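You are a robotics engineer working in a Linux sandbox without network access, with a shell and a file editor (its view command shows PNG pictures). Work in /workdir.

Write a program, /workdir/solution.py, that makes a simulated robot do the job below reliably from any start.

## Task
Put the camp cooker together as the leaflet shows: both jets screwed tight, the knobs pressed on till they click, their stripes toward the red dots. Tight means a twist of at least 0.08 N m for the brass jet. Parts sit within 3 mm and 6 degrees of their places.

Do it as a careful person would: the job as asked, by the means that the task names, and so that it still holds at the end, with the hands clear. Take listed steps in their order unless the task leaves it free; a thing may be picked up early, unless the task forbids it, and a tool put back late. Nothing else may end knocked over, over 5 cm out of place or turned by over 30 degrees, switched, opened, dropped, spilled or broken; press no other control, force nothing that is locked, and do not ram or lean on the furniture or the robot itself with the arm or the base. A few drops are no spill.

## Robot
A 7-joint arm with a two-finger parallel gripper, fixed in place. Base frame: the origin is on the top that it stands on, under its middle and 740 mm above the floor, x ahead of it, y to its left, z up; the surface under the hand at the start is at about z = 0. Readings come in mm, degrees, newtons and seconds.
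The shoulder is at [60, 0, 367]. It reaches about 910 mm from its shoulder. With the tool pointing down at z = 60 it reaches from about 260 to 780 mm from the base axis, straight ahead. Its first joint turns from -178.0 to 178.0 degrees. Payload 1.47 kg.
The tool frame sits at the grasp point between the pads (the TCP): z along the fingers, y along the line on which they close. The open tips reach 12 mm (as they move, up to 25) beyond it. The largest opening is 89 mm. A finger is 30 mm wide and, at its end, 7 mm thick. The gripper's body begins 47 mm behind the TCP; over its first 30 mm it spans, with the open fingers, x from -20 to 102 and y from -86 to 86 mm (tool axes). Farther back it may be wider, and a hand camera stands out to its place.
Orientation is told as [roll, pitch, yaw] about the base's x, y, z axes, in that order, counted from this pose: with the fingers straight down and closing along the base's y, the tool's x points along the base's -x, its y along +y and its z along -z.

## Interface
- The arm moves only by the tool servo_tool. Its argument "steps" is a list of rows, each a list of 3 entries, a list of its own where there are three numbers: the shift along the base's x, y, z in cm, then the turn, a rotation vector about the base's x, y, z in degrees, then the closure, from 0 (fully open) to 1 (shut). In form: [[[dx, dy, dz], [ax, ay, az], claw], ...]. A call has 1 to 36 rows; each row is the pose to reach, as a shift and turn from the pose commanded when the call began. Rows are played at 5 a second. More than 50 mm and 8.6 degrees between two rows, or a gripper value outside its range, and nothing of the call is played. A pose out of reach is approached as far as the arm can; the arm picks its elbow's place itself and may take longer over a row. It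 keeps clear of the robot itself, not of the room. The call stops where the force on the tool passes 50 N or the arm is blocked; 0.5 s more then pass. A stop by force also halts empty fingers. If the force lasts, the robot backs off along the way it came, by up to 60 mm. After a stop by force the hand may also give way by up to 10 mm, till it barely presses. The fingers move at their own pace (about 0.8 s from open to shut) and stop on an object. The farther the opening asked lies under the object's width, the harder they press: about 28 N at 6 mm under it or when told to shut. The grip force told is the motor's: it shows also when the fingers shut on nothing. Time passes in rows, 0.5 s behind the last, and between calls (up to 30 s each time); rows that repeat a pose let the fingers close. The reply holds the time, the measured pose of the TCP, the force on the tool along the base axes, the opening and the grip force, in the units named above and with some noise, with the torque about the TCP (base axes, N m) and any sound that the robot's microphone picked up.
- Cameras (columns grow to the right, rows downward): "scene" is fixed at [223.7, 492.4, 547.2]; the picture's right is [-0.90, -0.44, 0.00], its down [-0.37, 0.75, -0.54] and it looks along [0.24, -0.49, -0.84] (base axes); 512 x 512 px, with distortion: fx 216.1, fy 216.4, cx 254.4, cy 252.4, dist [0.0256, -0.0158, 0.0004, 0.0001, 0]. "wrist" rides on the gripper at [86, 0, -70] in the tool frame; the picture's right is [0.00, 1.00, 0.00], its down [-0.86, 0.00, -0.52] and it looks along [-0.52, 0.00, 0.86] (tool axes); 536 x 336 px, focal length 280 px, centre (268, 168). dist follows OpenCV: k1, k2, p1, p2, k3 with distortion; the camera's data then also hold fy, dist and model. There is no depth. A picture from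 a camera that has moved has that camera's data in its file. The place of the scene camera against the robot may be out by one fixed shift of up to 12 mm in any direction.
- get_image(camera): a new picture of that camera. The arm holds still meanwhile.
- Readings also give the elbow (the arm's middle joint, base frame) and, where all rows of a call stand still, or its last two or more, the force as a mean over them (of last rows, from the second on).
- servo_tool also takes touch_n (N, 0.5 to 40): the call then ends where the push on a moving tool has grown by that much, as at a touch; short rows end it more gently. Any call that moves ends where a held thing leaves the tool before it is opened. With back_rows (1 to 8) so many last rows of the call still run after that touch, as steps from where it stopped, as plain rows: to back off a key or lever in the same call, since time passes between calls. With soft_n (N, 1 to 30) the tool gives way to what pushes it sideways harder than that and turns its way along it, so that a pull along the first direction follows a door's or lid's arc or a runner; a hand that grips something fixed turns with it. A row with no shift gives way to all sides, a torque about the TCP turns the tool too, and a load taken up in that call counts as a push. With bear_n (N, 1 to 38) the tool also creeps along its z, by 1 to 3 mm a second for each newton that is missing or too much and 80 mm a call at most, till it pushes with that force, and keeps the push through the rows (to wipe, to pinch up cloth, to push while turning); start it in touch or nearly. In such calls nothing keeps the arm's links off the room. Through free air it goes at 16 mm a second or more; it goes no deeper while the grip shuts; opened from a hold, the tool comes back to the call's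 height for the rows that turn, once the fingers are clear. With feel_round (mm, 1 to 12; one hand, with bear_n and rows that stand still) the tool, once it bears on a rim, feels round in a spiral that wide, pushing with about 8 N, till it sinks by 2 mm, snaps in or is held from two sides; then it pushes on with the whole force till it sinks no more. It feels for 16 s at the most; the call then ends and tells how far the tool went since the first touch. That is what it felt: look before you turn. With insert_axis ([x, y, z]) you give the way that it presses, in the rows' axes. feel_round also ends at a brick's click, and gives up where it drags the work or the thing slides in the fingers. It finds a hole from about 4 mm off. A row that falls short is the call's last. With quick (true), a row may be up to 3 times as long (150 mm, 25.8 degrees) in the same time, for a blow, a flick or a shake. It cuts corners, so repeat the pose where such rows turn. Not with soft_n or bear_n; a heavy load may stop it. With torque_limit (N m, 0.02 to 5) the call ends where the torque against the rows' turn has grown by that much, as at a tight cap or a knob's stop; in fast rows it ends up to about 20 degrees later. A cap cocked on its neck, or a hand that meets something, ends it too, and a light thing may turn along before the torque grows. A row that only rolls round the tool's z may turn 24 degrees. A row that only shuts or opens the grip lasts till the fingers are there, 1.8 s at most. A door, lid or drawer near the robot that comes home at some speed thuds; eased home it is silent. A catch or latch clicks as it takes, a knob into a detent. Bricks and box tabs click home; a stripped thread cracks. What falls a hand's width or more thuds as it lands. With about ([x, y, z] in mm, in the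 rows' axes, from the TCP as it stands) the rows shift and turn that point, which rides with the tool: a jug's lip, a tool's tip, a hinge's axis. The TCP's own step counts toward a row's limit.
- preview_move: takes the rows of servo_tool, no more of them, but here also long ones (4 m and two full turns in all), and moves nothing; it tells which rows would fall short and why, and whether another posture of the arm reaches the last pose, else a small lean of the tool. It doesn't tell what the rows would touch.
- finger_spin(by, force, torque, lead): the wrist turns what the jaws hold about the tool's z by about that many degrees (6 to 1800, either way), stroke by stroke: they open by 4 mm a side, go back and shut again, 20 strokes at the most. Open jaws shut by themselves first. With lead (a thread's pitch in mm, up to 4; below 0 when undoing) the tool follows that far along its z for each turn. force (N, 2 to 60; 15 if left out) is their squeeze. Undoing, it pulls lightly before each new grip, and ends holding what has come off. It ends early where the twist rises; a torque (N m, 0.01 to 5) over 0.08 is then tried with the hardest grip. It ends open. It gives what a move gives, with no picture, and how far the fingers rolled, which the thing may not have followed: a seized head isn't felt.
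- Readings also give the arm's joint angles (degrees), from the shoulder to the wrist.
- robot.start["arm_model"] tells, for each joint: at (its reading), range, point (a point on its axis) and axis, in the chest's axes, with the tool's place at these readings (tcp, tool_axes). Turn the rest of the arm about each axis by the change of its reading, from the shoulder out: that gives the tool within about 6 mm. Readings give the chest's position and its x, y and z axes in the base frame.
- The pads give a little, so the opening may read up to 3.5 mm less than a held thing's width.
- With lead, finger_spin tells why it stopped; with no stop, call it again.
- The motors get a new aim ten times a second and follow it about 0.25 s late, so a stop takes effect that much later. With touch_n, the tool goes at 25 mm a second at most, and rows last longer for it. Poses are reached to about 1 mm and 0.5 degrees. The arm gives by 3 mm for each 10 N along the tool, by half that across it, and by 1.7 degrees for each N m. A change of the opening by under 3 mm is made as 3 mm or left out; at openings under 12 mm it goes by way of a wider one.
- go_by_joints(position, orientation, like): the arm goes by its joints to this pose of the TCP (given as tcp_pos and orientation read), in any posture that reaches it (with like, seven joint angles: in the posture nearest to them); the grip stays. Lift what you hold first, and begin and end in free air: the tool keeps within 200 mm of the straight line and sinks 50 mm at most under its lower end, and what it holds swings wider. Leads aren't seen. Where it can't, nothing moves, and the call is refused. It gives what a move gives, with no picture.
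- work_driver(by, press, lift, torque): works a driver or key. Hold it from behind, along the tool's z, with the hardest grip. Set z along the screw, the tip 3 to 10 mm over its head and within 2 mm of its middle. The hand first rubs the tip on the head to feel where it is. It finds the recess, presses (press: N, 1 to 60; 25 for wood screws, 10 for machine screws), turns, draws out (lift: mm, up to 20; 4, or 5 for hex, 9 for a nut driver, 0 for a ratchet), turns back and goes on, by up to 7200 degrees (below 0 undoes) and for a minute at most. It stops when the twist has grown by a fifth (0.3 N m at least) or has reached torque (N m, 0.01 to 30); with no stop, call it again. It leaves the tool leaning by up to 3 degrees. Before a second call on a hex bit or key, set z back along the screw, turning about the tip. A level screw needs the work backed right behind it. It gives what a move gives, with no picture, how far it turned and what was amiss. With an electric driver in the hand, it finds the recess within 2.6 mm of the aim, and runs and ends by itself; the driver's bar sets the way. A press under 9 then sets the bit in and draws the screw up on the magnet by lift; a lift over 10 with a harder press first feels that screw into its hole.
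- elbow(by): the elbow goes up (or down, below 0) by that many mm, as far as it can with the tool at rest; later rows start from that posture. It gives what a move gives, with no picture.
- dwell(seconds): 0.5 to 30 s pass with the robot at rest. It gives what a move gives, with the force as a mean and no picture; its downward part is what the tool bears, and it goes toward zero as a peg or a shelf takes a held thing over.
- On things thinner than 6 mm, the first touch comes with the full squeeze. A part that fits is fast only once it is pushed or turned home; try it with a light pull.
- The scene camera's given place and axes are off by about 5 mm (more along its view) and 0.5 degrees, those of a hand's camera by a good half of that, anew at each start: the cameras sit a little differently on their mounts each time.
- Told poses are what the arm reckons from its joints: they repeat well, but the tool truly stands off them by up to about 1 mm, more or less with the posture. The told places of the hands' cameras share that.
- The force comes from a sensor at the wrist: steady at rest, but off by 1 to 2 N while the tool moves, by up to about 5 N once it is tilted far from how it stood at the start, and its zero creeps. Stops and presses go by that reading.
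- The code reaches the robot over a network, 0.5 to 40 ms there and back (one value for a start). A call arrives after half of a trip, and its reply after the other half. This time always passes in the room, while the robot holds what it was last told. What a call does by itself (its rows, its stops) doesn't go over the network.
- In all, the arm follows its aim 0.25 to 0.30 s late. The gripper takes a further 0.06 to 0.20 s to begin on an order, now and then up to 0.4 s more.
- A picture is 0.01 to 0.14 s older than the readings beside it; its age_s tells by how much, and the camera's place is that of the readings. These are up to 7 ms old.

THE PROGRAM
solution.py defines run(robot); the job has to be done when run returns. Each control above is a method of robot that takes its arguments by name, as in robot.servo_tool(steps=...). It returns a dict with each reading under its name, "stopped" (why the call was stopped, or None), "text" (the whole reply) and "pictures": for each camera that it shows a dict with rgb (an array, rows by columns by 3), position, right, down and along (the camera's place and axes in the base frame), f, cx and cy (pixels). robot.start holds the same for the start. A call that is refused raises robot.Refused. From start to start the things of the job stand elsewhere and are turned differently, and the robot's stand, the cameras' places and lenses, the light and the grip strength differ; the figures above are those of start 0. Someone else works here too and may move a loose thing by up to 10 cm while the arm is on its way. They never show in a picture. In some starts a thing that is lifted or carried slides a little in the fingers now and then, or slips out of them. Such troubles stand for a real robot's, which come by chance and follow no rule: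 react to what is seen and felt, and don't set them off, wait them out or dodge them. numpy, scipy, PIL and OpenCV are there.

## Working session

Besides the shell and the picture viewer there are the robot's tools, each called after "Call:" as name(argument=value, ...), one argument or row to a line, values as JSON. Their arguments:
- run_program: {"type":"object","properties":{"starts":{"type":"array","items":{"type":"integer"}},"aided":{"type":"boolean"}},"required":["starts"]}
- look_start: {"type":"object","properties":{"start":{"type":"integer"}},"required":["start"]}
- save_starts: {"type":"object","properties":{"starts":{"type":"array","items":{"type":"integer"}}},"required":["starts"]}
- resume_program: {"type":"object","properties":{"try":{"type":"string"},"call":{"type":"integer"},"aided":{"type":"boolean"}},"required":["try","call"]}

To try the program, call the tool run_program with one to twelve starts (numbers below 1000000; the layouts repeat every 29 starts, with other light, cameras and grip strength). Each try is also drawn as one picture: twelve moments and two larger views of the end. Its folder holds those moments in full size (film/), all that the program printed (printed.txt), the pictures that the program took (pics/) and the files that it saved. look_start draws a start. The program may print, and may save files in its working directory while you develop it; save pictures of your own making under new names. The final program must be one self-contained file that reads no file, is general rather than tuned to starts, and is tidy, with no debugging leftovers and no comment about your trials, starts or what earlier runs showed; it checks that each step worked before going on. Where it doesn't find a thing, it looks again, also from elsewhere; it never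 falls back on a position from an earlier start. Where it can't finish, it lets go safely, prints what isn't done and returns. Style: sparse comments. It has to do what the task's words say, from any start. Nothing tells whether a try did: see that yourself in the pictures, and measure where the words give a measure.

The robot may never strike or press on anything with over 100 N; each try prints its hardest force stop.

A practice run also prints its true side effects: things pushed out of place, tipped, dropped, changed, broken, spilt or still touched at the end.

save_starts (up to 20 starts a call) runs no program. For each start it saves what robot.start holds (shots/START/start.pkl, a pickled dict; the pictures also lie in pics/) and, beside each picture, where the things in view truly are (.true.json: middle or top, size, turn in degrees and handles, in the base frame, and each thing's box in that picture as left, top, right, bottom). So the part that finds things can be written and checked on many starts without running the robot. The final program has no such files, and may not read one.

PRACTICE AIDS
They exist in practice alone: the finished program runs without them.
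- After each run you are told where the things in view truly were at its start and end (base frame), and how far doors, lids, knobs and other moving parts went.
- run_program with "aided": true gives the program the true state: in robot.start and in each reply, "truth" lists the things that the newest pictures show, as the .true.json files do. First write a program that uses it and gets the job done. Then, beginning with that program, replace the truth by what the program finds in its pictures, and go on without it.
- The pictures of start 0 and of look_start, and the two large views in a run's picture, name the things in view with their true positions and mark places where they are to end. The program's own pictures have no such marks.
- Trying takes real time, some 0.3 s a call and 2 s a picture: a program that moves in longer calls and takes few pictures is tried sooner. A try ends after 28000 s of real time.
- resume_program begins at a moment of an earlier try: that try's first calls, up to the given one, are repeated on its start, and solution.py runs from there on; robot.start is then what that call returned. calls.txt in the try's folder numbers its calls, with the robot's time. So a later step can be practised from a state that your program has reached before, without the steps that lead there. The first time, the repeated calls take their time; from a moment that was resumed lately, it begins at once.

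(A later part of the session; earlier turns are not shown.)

```bash
cd /workdir; ls; wc -l src/*; cat src/a_arm.py src/b_view.py
```

```text
base.py
build.sh
cal.pkl
dev.py
exp1.py
geo1.py
geo2.py
geo3.py
ik.py
kin.py
pics
runs
shots
solution.py
src
start0
t_cal.py
t_case.py
t_find.py
t_fing.py
t_fuse.py
t_plate.py
tools_mont.py
v
vis0.py
x1.py
x2.py
x3.py
x4.py
x5.py
x6.py
xbase.py
  168 src/a_arm.py
  153 src/b_view.py
   60 src/c_shapes.py
   58 src/d_case.py
   98 src/e_parts.py
   89 src/f_find.py
  626 total
"""Assemble the camp cooker with the hand's camera and the wrist's force sensor.

Lengths are in mm and angles in degrees. A tool pose is a point, a heading (the side
that the hand's camera stands out to) and a lean about the closing line, toward the camera.
"""
from collections import namedtuple

import cv2
import numpy as np
from scipy.optimize import least_squares
from scipy.spatial.transform import Rotation

UP = np.array([0.0, 0.0, 1.0])
SHOULDER = np.array([60.0, 0.0, 367.0])
Pose = namedtuple('Pose', 'p heading lean')


class Trouble(Exception):
    """A step did not work."""


class Frame(namedtuple('Frame', 'p R')):
    """A place and its axes."""

    def place(self, points):
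        return np.asarray(points, float) @ self.R.T + self.p

    def local(self, points):
        return (np.asarray(points, float) - self.p) @ self.R

    def __mul__(self, other):
        return Frame(self.place(other.p), self.R @ other.R)

    def inverse(self):
        return Frame(-self.p @ self.R, self.R.T)

    @property
    def yaw(self):
        return np.degrees(np.arctan2(self.R[1, 0], self.R[0, 0]))

    @property
    def tilt(self):
        return np.degrees(np.arccos(min(self.R[2, 2], 1.0)))


def upright(x, y, z=0.0, yaw=0.0):
    return Frame(np.array([x, y, z], float), turn('z', yaw))


def wrap(angle, period=360.0):
    return (angle + period / 2) % period - period / 2


def turn(axis, angle):
    return Rotation.from_euler(axis, angle, degrees=True).as_matrix()


def unit(angle):
    return np.array([np.cos(np.radians(angle)), np.sin(np.radians(angle)), 0.0])


def axes(heading, lean):
    return turn('z', heading) @ turn('y', lean) @ np.diag([1.0, -1.0, -1.0])


def polar(p):
    x, y = p[0] - SHOULDER[0], p[1]
    return np.hypot(x, y), np.degrees(np.arctan2(y, x))


def from_polar(radius, bearing, z):
    return SHOULDER * [1, 1, 0] + radius * unit(bearing) + z * UP


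def twist(pose):
    """The roll of the last joint that a pose needs, roughly."""
    return wrap(pose.heading - polar(pose.p)[1])


def raised(pose, dz):
    return pose._replace(p=pose.p + dz * UP)


def wrist_point(pose):
    """Where the sixth joint stands when the elbow is upright."""
    z = axes(pose.heading, pose.lean)[:, 2]
    top = pose.p - 247 * z
    out = unit(polar(top)[1])
    out = out - z * (out @ z)
    return top - 76 * out / np.linalg.norm(out)


def reachable(pose):
    wrist = wrist_point(pose)
    return polar(wrist)[0] > 146 and np.linalg.norm(wrist - SHOULDER) < 640 and abs(twist(pose)) < 152


def swing(a, b):
    """Poses from a to b round the robot, never rolling past the last joint's stop."""
    ends = np.array([[*polar(q.p), q.p[2], twist(q), q.lean] for q in (a, b)])
    dr, db, dz, dt, dl = np.abs(ends[1] - ends[0])
    way = np.linalg.norm([dr, np.radians(db) * ends[:, 0].max(), dz])
    n = int(max(way / 36, (abs(ends[1, 1] + ends[1, 3] - ends[0, 1] - ends[0, 3]) + dl) / 7.5, dt / 12)) + 1
    poses = []
    for radius, bearing, z, roll, lean in np.linspace(ends[0], ends[1], n + 1)[1:-1]:
        pose = Pose(from_polar(radius, bearing, z), bearing + roll, lean)
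        lack = max(0.0, 148 - polar(wrist_point(pose))[0])
        poses.append(pose._replace(p=pose.p + lack * unit(bearing)))
    return poses + [b]


def straight(a, b, step):
    dh, dl = wrap(b.heading - a.heading), b.lean - a.lean
    n = int(max(np.linalg.norm(b.p - a.p) / step, np.hypot(dh, dl) / 7.5)) + 1
    return [Pose(a.p + (b.p - a.p) * t, a.heading + dh * t, a.lean + dl * t) for t in np.arange(1, n + 1) / n]


class Arm:
    """Plays absolute poses, keeping track of the pose that is commanded."""

    def __init__(self, robot):
        self.robot = robot
        self.claw = 0.0
        self.read(robot.start)
        self.resync()

    def read(self, reply):
        self.reply = reply
        self.p = np.array(reply['tcp_pos'], float)
        self.R = turn('xyz', reply['orientation']) @ np.diag([-1.0, 1.0, -1.0])
        self.width = reply['width']
        self.force = np.array(reply.get('mean force', reply['wrist_force']), float)
        return reply

    def resync(self):
        self.aim_p, self.aim_R = self.p.copy(), self.R.copy()

    @property
    def pose(self):
        x, y, _ = self.aim_R.T
        return Pose(self.aim_p.copy(), np.degrees(np.arctan2(y[0], -y[1])), -np.degrees(np.arcsin(x[2])))

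    def play(self, poses, **options):
        """Returns why the arm stopped, or None."""
        poses = list(poses)
        while poses:
            rows, last = [], None
            while poses and len(rows) < 36:
                R = axes(poses[0].heading, poses[0].lean)
                spin = Rotation.from_matrix(R @ self.aim_R.T).as_rotvec(degrees=True)
                if rows and np.linalg.norm(spin) > 165:
                    break
                last = poses.pop(0).p, R
                rows.append([((last[0] - self.aim_p) / 10).tolist(), spin.tolist(), self.claw])
            reply = self.read(self.robot.servo_tool(steps=rows, **options))
            self.aim_p, self.aim_R = last[0].copy(), last[1]
            if reply['stopped'] or np.linalg.norm(self.p - self.aim_p) > 12:
                self.resync()
                return reply['stopped'] or 'fell short'
        return None

    def line(self, goal, step=25.0, settle=0, **options):
        return self.play(straight(self.pose, goal, step) + [goal] * settle, **options)

    def jaws(self, opening):
        self.claw = float(np.clip(1 - opening / 89.0, 0, 1))
        self.play([self.pose])
        return self.width


# ---------------------------------------------------------------- pictures

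def finger_reach(opening):
    """How far the fingertips reach beyond the TCP."""
    return np.sqrt(55.0 ** 2 - ((opening - 18) / 2) ** 2) - 30


class View:
    """One picture of the hand's camera, and what is read from it."""

    def __init__(self, picture, tool, opening):
        self.rgb = cv2.GaussianBlur(picture['rgb'].astype(np.float32), (0, 0), 0.6)
        R = np.column_stack([picture[k] for k in ('right', 'down', 'along')])
        self.told = Frame(np.array(picture['position'], float), Rotation.from_matrix(R).as_matrix())
        self.camera, self.tool = self.told, tool
        self.f, self.centre = picture['f'], np.array([picture['cx'], picture['cy']]) - 0.5
        self.opening = opening
        self.correct(np.zeros(6))

    def correct(self, mount):
        """Applies the camera's error on its mount and masks the fingers."""
        self.camera = self.told * Frame(mount[:3], Rotation.from_rotvec(mount[3:], degrees=True).as_matrix())
        self.free = np.zeros(self.rgb.shape[:2], np.float32)
        self.free[4:-4, 4:-4] = 1
        inner, tip = self.opening / 2, finger_reach(self.opening)
        margin = 0.7 if mount.any() else 3.0
        for side in (-1, 1):
            corners = [(x * (15 + margin), side * (inner + y), tip + z) for x in (-1, 1)
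                       for y, z in ((-margin, margin), (7 + margin, margin), (16 + margin, -20), (-margin, -60), (34, -60))]
            hull = cv2.convexHull(self.project(self.tool.place(corners)).round().astype(np.int32))
            cv2.fillConvexPoly(self.free, hull, 0)

    def project(self, points):
        q = self.camera.local(points)
        return q[..., :2] / np.maximum(q[..., 2:], 1.0) * self.f + self.centre

    def on_plane(self, pixels, z):
        rays = np.insert((np.asarray(pixels) - self.centre) / self.f, 2, 1, axis=-1) @ self.camera.R.T
        return self.camera.p + rays * ((z - self.camera.p[2]) / np.minimum(rays[..., 2:], -1e-3))

    @staticmethod
    def sample(image, pixels, mode=cv2.INTER_LINEAR):
        maps = np.atleast_2d(pixels.T).T.astype(np.float32).reshape(len(pixels), -1, 2)
        return cv2.remap(image, maps, None, mode).reshape(pixels.shape[:-1] + image.shape[2:])

    def sees(self, points):
        return self.sample(self.free, self.project(points), cv2.INTER_NEAREST) > 0

    def edges(self, rows, reach):
        """Looks across each model edge for the picture's edge: its pixel, normal and strength."""
        points, outward, along, polarity = rows[:, :3], rows[:, 3:6], rows[:, 6:9], rows[:, 9:]
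        at = self.project(points)
        normal = (self.project(points + 0.1 * along) - at)[:, ::-1] * [-1, 1]
        normal /= np.linalg.norm(normal, axis=1, keepdims=True) + 1e-9
        normal *= np.where(((self.project(points + 0.1 * outward) - at) * normal).sum(1, keepdims=True) < 0, -1, 1)
        offsets = np.arange(-reach - 1, reach + 1.01, 0.5)
        profile = self.sample(self.rgb, at[:, None] + offsets[:, None] * normal[:, None], cv2.INTER_CUBIC)
        step, offsets = profile[:, 2:] - profile[:, :-2], offsets[1:-1]
        slope = np.where(polarity == 0, np.sqrt((step ** 2).mean(2)), polarity * step.mean(2))
        peak = (slope[:, 1:-1] >= slope[:, 2:]) & (slope[:, 1:-1] > slope[:, :-2])
        merit = peak * np.sqrt(np.maximum(slope[:, 1:-1], 0)) * np.exp(-0.7 * (offsets[1:-1] / reach) ** 2)
        k = merit.argmax(1) + 1
        a, b, c = (slope[np.arange(len(k)), k + i] for i in (-1, 0, 1))
        found = at + normal * (offsets[k] + np.clip(0.25 * (a - c) / (a - 2 * b + c - 1e-6), -0.5, 0.5))[:, None]
        return found, normal, b * (merit.max(1) > 0)


def moved(rows, frame):
    return np.column_stack([frame.place(rows[:, :3]), rows[:, 3:6] @ frame.R.T, rows[:, 6:9] @ frame.R.T, rows[:, 9]])


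def match(view, shape, frame, reach, masked=True):
    """The shape's points that have an edge near, their misses in pixels, the misses' gradients, and the count in view."""
    rows = moved(shape(frame.local(view.camera.p)), frame)
    rows = rows[view.sees(rows[:, :3]) | (not masked)]
    if not len(rows):
        return np.zeros((0, 3)), np.zeros(0), np.zeros((0, 3)), 0
    found, normal, strength = view.edges(rows, reach)
    keep = (strength > 5) & ((view.sample(view.free, found, cv2.INTER_NEAREST) > 0) | (not masked))
    points, found, normal = rows[keep, :3], found[keep], normal[keep]
    q = view.camera.local(points)
    gradient = np.column_stack([normal, -(normal * q[:, :2]).sum(1) / q[:, 2]]) * view.f / q[:, 2:]
    return points, ((view.project(points) - found) * normal).sum(1), gradient @ view.camera.R.T, len(rows)


def lever(points, gradient, centre, R):
    """How the misses change with a shift and a turn about the centre, along the axes R."""
    return np.column_stack([gradient @ R, np.radians(np.cross(points - centre, gradient) @ R)])


def robust_step(jacobian, miss, scale, spread, taken):
    step = np.zeros(len(spread))
    stiffness = (0.3 + scale) ** 2 / np.maximum(spread, 1e-4) ** 2
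    for i in range(6):
        weighted = jacobian.T / (1 + ((miss + jacobian @ step) / (scale * (3, 2, 1)[min(i, 2)])) ** 2) ** 2
        step = -np.linalg.solve(weighted @ jacobian + np.diag(stiffness), weighted @ miss + stiffness * taken)
    return step


def nudged(frame, step, pivot):
    R = Rotation.from_rotvec(pivot.R @ step[3:], degrees=True).as_matrix()
    return Frame(pivot.p + pivot.R @ step[:3] + R @ (frame.p - pivot.p), R @ frame.R)


def agreement(shape, frame, views):
    """The share of the shape's visible edges that the pictures show where they should be."""
    found = [match(view, shape, frame, 1.5) for view in views]
    return sum((np.abs(m[1]) < 0.9).sum() for m in found) / max(sum(m[3] for m in found), 12)


def fit(shape, frame, views, spread, reaches=(5, 3, 2, 1.5, 1.5), pivot=None):
    """Moves the shape onto the pictures' edges; spread tells how free each shift and turn is."""
    pivot, taken, start = pivot or frame, np.zeros(6), frame
    for reach in reaches:
        points, miss, gradient = (np.concatenate(part) for part in list(zip(*(match(v, shape, frame, reach) for v in views)))[:3])
        centre = pivot.p + pivot.R @ taken[:3]
        taken = taken + robust_step(lever(points, gradient, centre, pivot.R), miss, reach / 3, np.array(spread, float), taken)
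        frame = nudged(start, taken, pivot)
    return frame, agreement(shape, frame, views)


def calibrate(shape, frames, views):
    """Finds the camera's error on its mount, and the shape's place, from where each view alone puts the shape."""
    spread = np.array([20, 20, 0.2, 1e-3, 1e-3, 5, 3, 3, 3, 0.3, 0.3, 0.3])
    start = upright(*frames[0].p[:2], 0, frames[0].yaw)
    models = [shape(alone.local(view.camera.p))[:, :3] for view, alone in zip(views, frames)]
    models = [model[view.sees(alone.place(model))] for view, alone, model in zip(views, frames, models)]
    pixels = [view.project(alone.place(model)) for view, alone, model in zip(views, frames, models)]

    def apply(x):
        for view in views:
            view.correct(x[6:])
        return nudged(start, x[:6], start)

    def misses(x):
        frame = apply(x * spread)
        return np.concatenate([x] + [(v.project(frame.place(m)) - u).ravel() for v, m, u in zip(views, models, pixels)])

    taken = least_squares(misses, np.zeros(12), max_nfev=8).x * spread
    for reach in (3, 2, 1.5, 1.5):
        frame, jacobians, offsets = apply(taken), [], []
        for view in views:
            points, miss, gradient, _ = match(view, shape, frame, reach)
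            jacobians.append(np.column_stack([lever(points, gradient, frame.p, start.R),
                                              -lever(points, gradient, view.camera.p, view.camera.R)]))
            offsets.append(miss)
            points, miss, gradient, _ = match(view, open_fingers, view.tool, reach, masked=False)
            jacobians.append(np.column_stack([np.zeros((len(miss), 6)), -lever(points, gradient, view.camera.p, view.camera.R)]))
            offsets.append(miss)
        taken = taken + robust_step(np.vstack(jacobians), np.concatenate(offsets), reach / 3, spread, taken)
    return apply(taken), taken[6:]
```

```bash
cd /workdir; cat src/c_shapes.py src/d_case.py src/e_parts.py src/f_find.py
```

```text
# ---------------------------------------------------------------- shapes
# A shape maps the eye's place to rows of: point, outward, along, polarity (1: darker inside).

def circle(radius, z, count, polarity=0, at=(0, 0)):
    angles = (np.arange(count) + 0.5) * 2 * np.pi / count
    outward = np.column_stack([np.cos(angles), np.sin(angles), 0 * angles])
    return np.column_stack([outward * radius + [*at, z], outward, np.cross(UP, outward), 0 * angles + polarity])


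def stroke(a, b, outward, count, polarity):
    a, b = np.array(a, float), np.array(b, float)
    points = np.linspace(a, b, count + 2)[1:-1]
    return np.column_stack([points, np.tile([*outward, *(b - a) / np.linalg.norm(b - a), polarity], (count, 1))])


def polygon(corners, z, counts, polarity):
    points = [np.array([*c, z], float) for c in corners]
    return np.vstack([stroke(a, b, np.cross(b - a, UP) / np.linalg.norm(b - a), n, polarity)
                      for a, b, n in zip(points, points[1:] + points[:1], counts * 2)])


def rectangle(x, y, half_x, half_y, z, counts, polarity):
    return polygon([(x - half_x, y - half_y), (x + half_x, y - half_y), (x + half_x, y + half_y), (x - half_x, y + half_y)],
                   z, counts, polarity)


def outline(eye, profile, count, polarity):
    """The silhouette, from above, of a turned part with the given radii at the given heights."""
    rings = np.array([circle(radius, z, count, polarity) for radius, z in profile])
    slant = ((rings[..., :3] - eye) * rings[..., 3:6]).sum(2) / (eye[2] - rings[..., 2])
    return rings[slant.argmax(0), np.arange(count)]


def rod(eye, a, b, radius, count, polarity=1):
    a, b = np.array(a, float), np.array(b, float)
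    side = np.cross(b - a, a - eye)
    side /= np.linalg.norm(side) + 1e-9
    return np.vstack([stroke(a + s * radius * side, b + s * radius * side, s * side, count, polarity) for s in (-1, 1)])


def bar(eye, a, b, half_width, height, count):
    """The silhouette of a level bar whose top runs from a to b."""
    a, b = np.array(a, float), np.array(b, float)
    side = np.cross(b - a, UP) / np.linalg.norm(b - a)
    rows = []
    for outward in (side, -side):
        shift = outward * half_width - UP * height * ((eye - a) @ outward > half_width)
        rows.append(stroke(a + shift, b + shift, outward, count, 1))
    return np.vstack(rows)


def open_fingers(eye):
    return np.vstack([rows for s in (-1, 1) for rows in (
        stroke((-11, s * 44.3, 10.45), (12, s * 44.3, 10.45), UP, 10, 1),
        stroke((-13.8, s * 44.3, 7), (-13.8, s * 44.3, -24), (-1, 0, 0), 10, 1),
        stroke((15, s * 47.5, 10.65), (15, s * 51, 10.65), UP, 6, 1),
        stroke((15, s * 51.9, 9), (15, s * 51.9, -3), (0, s, 0), 6, 1),
        stroke((15, s * 53, -10), (15, s * 53, -28), (0, s, 0), 6, 1))])


DECK, BURNER_Y, SPINDLE_Y, DOT_Y = 55.3, 9.1, -85.0, -62.0
SIDES = (-80.0, 80.0)
SLOTS = ((-159.9, 5.1, 90.0), (159.9, 5.1, 90.0), (-75.9, 91.0, 0.0), (75.9, 91.0, 0.0))
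SLOT_TOP = 73.1
CORNERS = ((41, 41), (-41, 41), (-41, -41), (41, -41))


def case_edges():
    rows = [stroke((-160, -104.4, DECK), (160, -104.4, DECK), (0, -1, 0), 24, -1)]
    for x in SIDES:
        rows += [circle(2.9, DECK, 12, 1, (x, DOT_Y)), circle(8, DECK, 16, 1, (x, SPINDLE_Y)),
                 polygon([(x - 30.6, -90.75), (x - 21.2, -90.75), (x - 25.9, -76)], DECK, [3, 4, 4], 1),
                 polygon([(x + 23.3, -89.8), (x + 28.5, -89.8), (x + 25.9, -81.5)], DECK, [2, 3, 3], 1)]
        rows += [circle(5.1, 63.1, 10, 1, (x + dx, BURNER_Y + dy)) for dx, dy in CORNERS]
    for x, y, yaw in SLOTS:
        rows.append(moved(rectangle(0, 0, 71, 2.9, SLOT_TOP, [16, 2], 1), upright(x, y, 0, yaw)))
    return np.vstack(rows)


CASE_EDGES = case_edges()


def case_shape(eye):
    return CASE_EDGES


def marks(view):
    """The red and the blue spots of a picture, as places on the deck."""
    red, green, blue = view.rgb.transpose(2, 0, 1)
    spots = []
    for tint in ((red - np.maximum(green, blue)) / (red + 20), (blue - red) / (blue + 20)):
        _, _, stats, centres = cv2.connectedComponentsWithStats(((tint > 0.27) * view.free).astype(np.uint8))
        places = view.on_plane(centres[1:], DECK)
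        area = stats[1:, 4] * (np.linalg.norm(places - view.camera.p, axis=1) / view.f) ** 2
        spots.append(places[(stats[1:, 4] >= 3) & (area > 5) & (area < 160)])
    return spots


def find_case(views):
    """Tries every red dot with a blue flame mark at the right distance; the best fit and its agreement."""
    best = None, 0.0
    flame = np.array([-25.9, -85.8 - DOT_Y, 0])
    for view in views:
        dots, flames = marks(view)
        for dot in dots[:40]:
            for way in flames - dot:
                if abs(np.linalg.norm(way) - np.linalg.norm(flame)) > 3.5:
                    continue
                yaw = np.degrees(np.arctan2(way[1], way[0]) - np.arctan2(flame[1], flame[0]))
                for x in SIDES:
                    guess = upright(*(dot - turn('z', yaw) @ [x, DOT_Y, 0])[:2], 0, yaw)
                    frame, _ = fit(case_shape, guess, [view], (10, 10, 4, 0.3, 0.3, 5), (10, 8, 6, 4, 3, 2, 1.5))
                    merit = (np.abs(match(view, case_shape, frame, 1.5)[1]) < 0.9).sum() / len(CASE_EDGES)
                    if merit > best[1]:
                        best = frame, merit
    return best


def jet_shape(eye):
    return outline(eye, [(7.8, 0.3), (7.8, 10.7), (6.4, 11.9)], 32, 0)


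def dish_shape(eye):
    return np.vstack([circle(45.15, 14, 48), circle(42.6, 14, 48), circle(15.7, 2, 32)])


def ring_shape(radius):
    return lambda eye: np.vstack([circle(radius, 34, 48), circle(16.2, 34, 28)])


def cap_shape(radius):
    return lambda eye: outline(eye, [(radius, 7), (radius, 13)], 48, 1)


def knob_shape(eye):
    """The stripe points along x."""
    base = outline(eye, [(14.7, 0.3), (14.7, 10.4)], 32, 1)
    fin = rectangle(0, 0, 14.3, 3.7, 25, [10, 4], 1)
    sight = base[:, :3] - eye
    behind_fin = [np.all(np.abs(eye[:2] + sight[:, :2] * ((z - eye[2]) / sight[:, 2:])) < [15, 4.5], axis=1) for z in range(11, 26, 2)]
    sight = fin[:, :3] - eye
    clear = np.linalg.norm(eye[:2] + sight[:, :2] * ((10.4 - eye[2]) / sight[:, 2:]), axis=1) > 15.5
    far = (sight * fin[:, 3:6]).sum(1) > 0
    return np.vstack([base[~np.any(behind_fin, axis=0)], fin[clear & far], rectangle(7.5, 0, 6.05, 2.05, 25, [7, 2], -1)])


def support_shape(eye):
    rows = []
    for (x, y), (x2, y2) in zip(CORNERS, CORNERS[1:] + CORNERS[:1]):
        rows += [bar(eye, (x / 10, y / 10, 61.5), (x, y, 61.5), 2.35, 10, 7), rod(eye, (x, y, 28), (x2, y2, 28), 1.8, 7)]
        if np.hypot(x - eye[0], y - eye[1]) > 0.25 * eye[2]:
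            rows.append(rod(eye, (x, y, -3), (x, y, 50), 2.75, 7))
    return np.vstack(rows)


def shield_shape(eye):
    """The top bead, and the upright edge that faces the eye."""
    rows = [rod(eye, (-70, 0, 82), (70, 0, 82), 3, 24, 0)]
    for end in (-70, 70):
        facing = (eye[0] - end) * end > 0
        for y in (-1.8, 1.8):
            z = 82 + (-2.4 if facing else 2.4)
            rows.append(stroke((end, y - 0.6, z), (end, y + 0.6, z), (np.sign(end), 0, 0), 3, 0))
        if facing:
            rows.append(rod(eye, (end, 0, 0), (end, 0, 76), 0.8, 10, 0))
    return np.vstack(rows)


def spokes(inside, outside, count=12):
    return [(inside * unit(a), outside * unit(a)) for a in np.arange(count) * 360 / count]


def flanks(a, b, width, count):
    side = np.cross(np.subtract(b, a), UP)
    side *= width / np.linalg.norm(side)
    return [(p, p + s * side) for p in np.linspace(a, b, count) for s in (-1, 1)]


# A sketch finds a thing from above: at a height, a tint is stronger at the first point of each pair.
Sketch = namedtuple('Sketch', 'tint contrast height pairs yaws')
# A hold: the fingertips' place on the part (lowest corner's height), the tool's heading there, the part's
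# width there, and how far the fingers shift along the part when the tool leans.
Hold = namedtuple('Hold', 'x y tips heading width shift')
# symmetry is the least turn that leaves the part the same; entry is how far it travels down into its seat.
class Kind:
    def __init__(self, name, shape, half, height, symmetry, entry, holds, sketch):
        self.name, self.shape, self.half, self.height = name, shape, half, height
        self.symmetry, self.entry, self.holds, self.sketch = symmetry, entry, holds, sketch


def ring(name, radius):
    return Kind(name, ring_shape(radius + 0.05), (radius,), 34, 0, 12.5, [Hold(0, 0, 19, 0, 2 * radius, 0)],
                Sketch('pale', 0.1, 34, spokes(radius - 3, radius + 4) + spokes(19, 12, 8), [0]))


def cap(name, radius):
    return Kind(name, cap_shape(radius - 0.1), (radius,), 15, 0, 7, [Hold(0, 0, 3.5, 0, 2 * radius, 6)],
                Sketch('dark', 0.5, 11, spokes(radius - 3, radius + 4), [0]))


JET = Kind('brass jet', jet_shape, (8,), 13, 0, 8, [Hold(0, 0, 2.5, 0, 16, 8)], Sketch('yellow', 0.4, 7, spokes(3, 14, 8), [0]))
DISH = Kind('drip dish', dish_shape, (45,), 14, 0, 14, [Hold(0, y, 4.5, 0, 5, 0) for y in (42.5, -42.5)],
            Sketch('pale', 0.1, 4, spokes(21, 10) + spokes(36, 54), [0]))
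RINGS = ring('large burner ring', 27), ring('small burner ring', 22)
CAPS = cap('large burner cap', 29), cap('small burner cap', 24)
SUPPORT = Kind('pan support', support_shape, (45, 45), 62, 90, 8, [Hold(0, 0, 48, 0, 37, 0)],
               Sketch('dark', 0.4, 58, [pair for x, y in CORNERS for pair in flanks((x / 3, y / 3, 0), (x * 0.8, y * 0.8, 0), 9, 3)],
                      range(0, 90, 5)))
KNOB = Kind('gas knob', knob_shape, (15,), 25, 360, 9, [Hold(0, 0, 11.3, heading, 10, 8) for heading in (0, 180)],
            Sketch('dark', 0.5, 9, spokes(10, 22), [0]))
SHIELD = Kind('wind shield', shield_shape, (70, 3), 85, 180, 18, [Hold(0, 0, 62, 0, 6, 0)],
              Sketch('green', 0.1, 88, flanks((-64, 0, 0), (64, 0, 0), 8, 8) + spokes(66, 78, 2) * 2, range(0, 180, 3)))
LEAFLET = Sketch('pale', 0.08, 2, [(p + [0, 6, 0], p - [0, 6, 0]) for p in np.linspace((-200, 0, 0), (200, 0, 0), 14)]
                 + [(np.array([s * 200, 8, 0]), np.array([s * 222, 8, 0])) for s in (-1, 1)] * 2, np.arange(-130, -49, 1.5))


# ---------------------------------------------------------------- finding things

class TopView:
    """Pictures laid together on level planes, as if seen from straight above."""
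    CELL, RIM = 2.0, 115

    def __init__(self, views, low, high):
        self.views, self.planes = views, {}
        self.points = np.stack(np.meshgrid(*(np.arange(a, b, self.CELL) for a, b in zip(low, high)), indexing='ij'), -1)

    def tints(self, z):
        if z not in self.planes:
            points, total, weights = np.insert(self.points, 2, z, axis=-1), 0.0, 1e-12
            for view in self.views:
                pixels, rays = view.project(points), points - view.camera.p
                weight = view.sample(view.free, pixels) * 1e5 * rays[..., 2] ** 8 / (rays ** 2).sum(-1) ** 5
                total, weights = total + np.log(view.sample(view.rgb, pixels) + 8) * weight[..., None], weights + weight
            red, green, blue = np.where(weights > 1e-6, np.moveaxis(total, -1, 0) / weights, np.nan).astype(np.float32)
            yellow = (red + green) / 2 - blue
            self.planes[z] = {'dark': -green, 'yellow': yellow, 'pale': -yellow,
                              'green': (np.exp(green) - np.exp(red)) / np.exp(np.nanpercentile(green, 70))}
        return self.planes[z]

    def peaks(self, sketch, count, allowed=None):
        """The places that are most like the sketch, as (score, frame)."""
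        tint = np.pad(self.tints(sketch.height)[sketch.tint] / sketch.contrast, self.RIM, constant_values=np.nan)
        rows, columns = self.points.shape[:2]
        best, yaws = np.full((rows, columns), -1, np.float32), np.zeros((rows, columns))
        for yaw in sketch.yaws:
            score = np.zeros_like(best)
            for (i, j, _), (k, m, _) in np.round(np.array(sketch.pairs) @ turn('z', yaw).T / self.CELL).astype(int) + self.RIM:
                score += cv2.patchNaNs(np.clip(tint[i:i + rows, j:j + columns] - tint[k:k + rows, m:m + columns], -1, 1), 0)
            score = cv2.GaussianBlur(score / len(sketch.pairs), (0, 0), 0.7)
            yaws[score > best] = yaw
            best = np.maximum(best, score)
        if allowed is not None:
            best[~allowed] = -1
        found = []
        while len(found) < count and best.max() > 0.3:
            i, j = np.unravel_index(best.argmax(), best.shape)
            found.append((float(best[i, j]), upright(*self.points[i, j], 0, yaws[i, j])))
            best[max(i - 12, 0):i + 13, max(j - 12, 0):j + 13] = -1
        return found


def best_views(views, point, count=3):
    rays = np.array([point - view.camera.p for view in views])
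    merit = [view.sees(point[None])[0] * ray[2] ** 4 / (ray @ ray) ** 3 for view, ray in zip(views, rays)]
    return [views[i] for i in np.argsort(merit)[::-1][:count] if merit[i] > 0.3 * max(merit)]


def measure(kind, frame, views, reaches=(4, 3, 2, 1.5)):
    """Fits a part that stands about at the frame; a knob is tried in all directions."""
    spread = (5, 5, 0, 0, 0, 8 if kind.symmetry else 0)
    turns = range(0, 360, 20) if kind is KNOB else [0]
    fits = [fit(kind.shape, frame * upright(0, 0, 0, yaw), views, spread, reaches) for yaw in turns]
    return max(fits, key=lambda f: f[1] + (stripe_light(f[0], views) if kind is KNOB else 0))


def stripe_light(frame, views):
    """About 1 where the knob's white stripe shows, and 0 where it doesn't."""
    points = frame.place([[(x, 0, 25) for x in (4, 7.5, 11)], [(x, 0, 25) for x in (-4, -7.5, -11)]])
    lit, plain = np.mean([np.log(view.sample(view.rgb, view.project(points)).min(-1) + 20) for view in views], axis=0)
    return float(np.clip(lit - plain.mean(), 0, 1.2).mean())


Part = namedtuple('Part', 'kind frame')


def find_parts(top, wanted, allowed):
    """Up to the wanted number of each kind, from the surest down."""
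    candidates = []
    for kind in {kind.name: kind for kind in wanted}.values():
        for score, frame in top.peaks(kind.sketch, wanted.count(kind) + 4, allowed):
            views = best_views(top.views, frame.p + kind.height * UP)
            if not views:
                continue
            frame, share = measure(kind, frame._replace(p=frame.p + 6 * UP * (kind is SHIELD)), views)
            if score > 0.45 and share > 0.4:
                candidates.append((score * share, Part(kind, frame)))
    parts, wanted = [], list(wanted)
    for _, part in sorted(candidates, key=lambda c: -c[0]):
        apart = all(np.linalg.norm((part.frame.p - p.frame.p)[:2]) > max(min(part.kind.half), min(p.kind.half), 20) for p in parts)
        if apart and part.kind in wanted:
            wanted.remove(part.kind)
            parts.append(part)
    return parts
```

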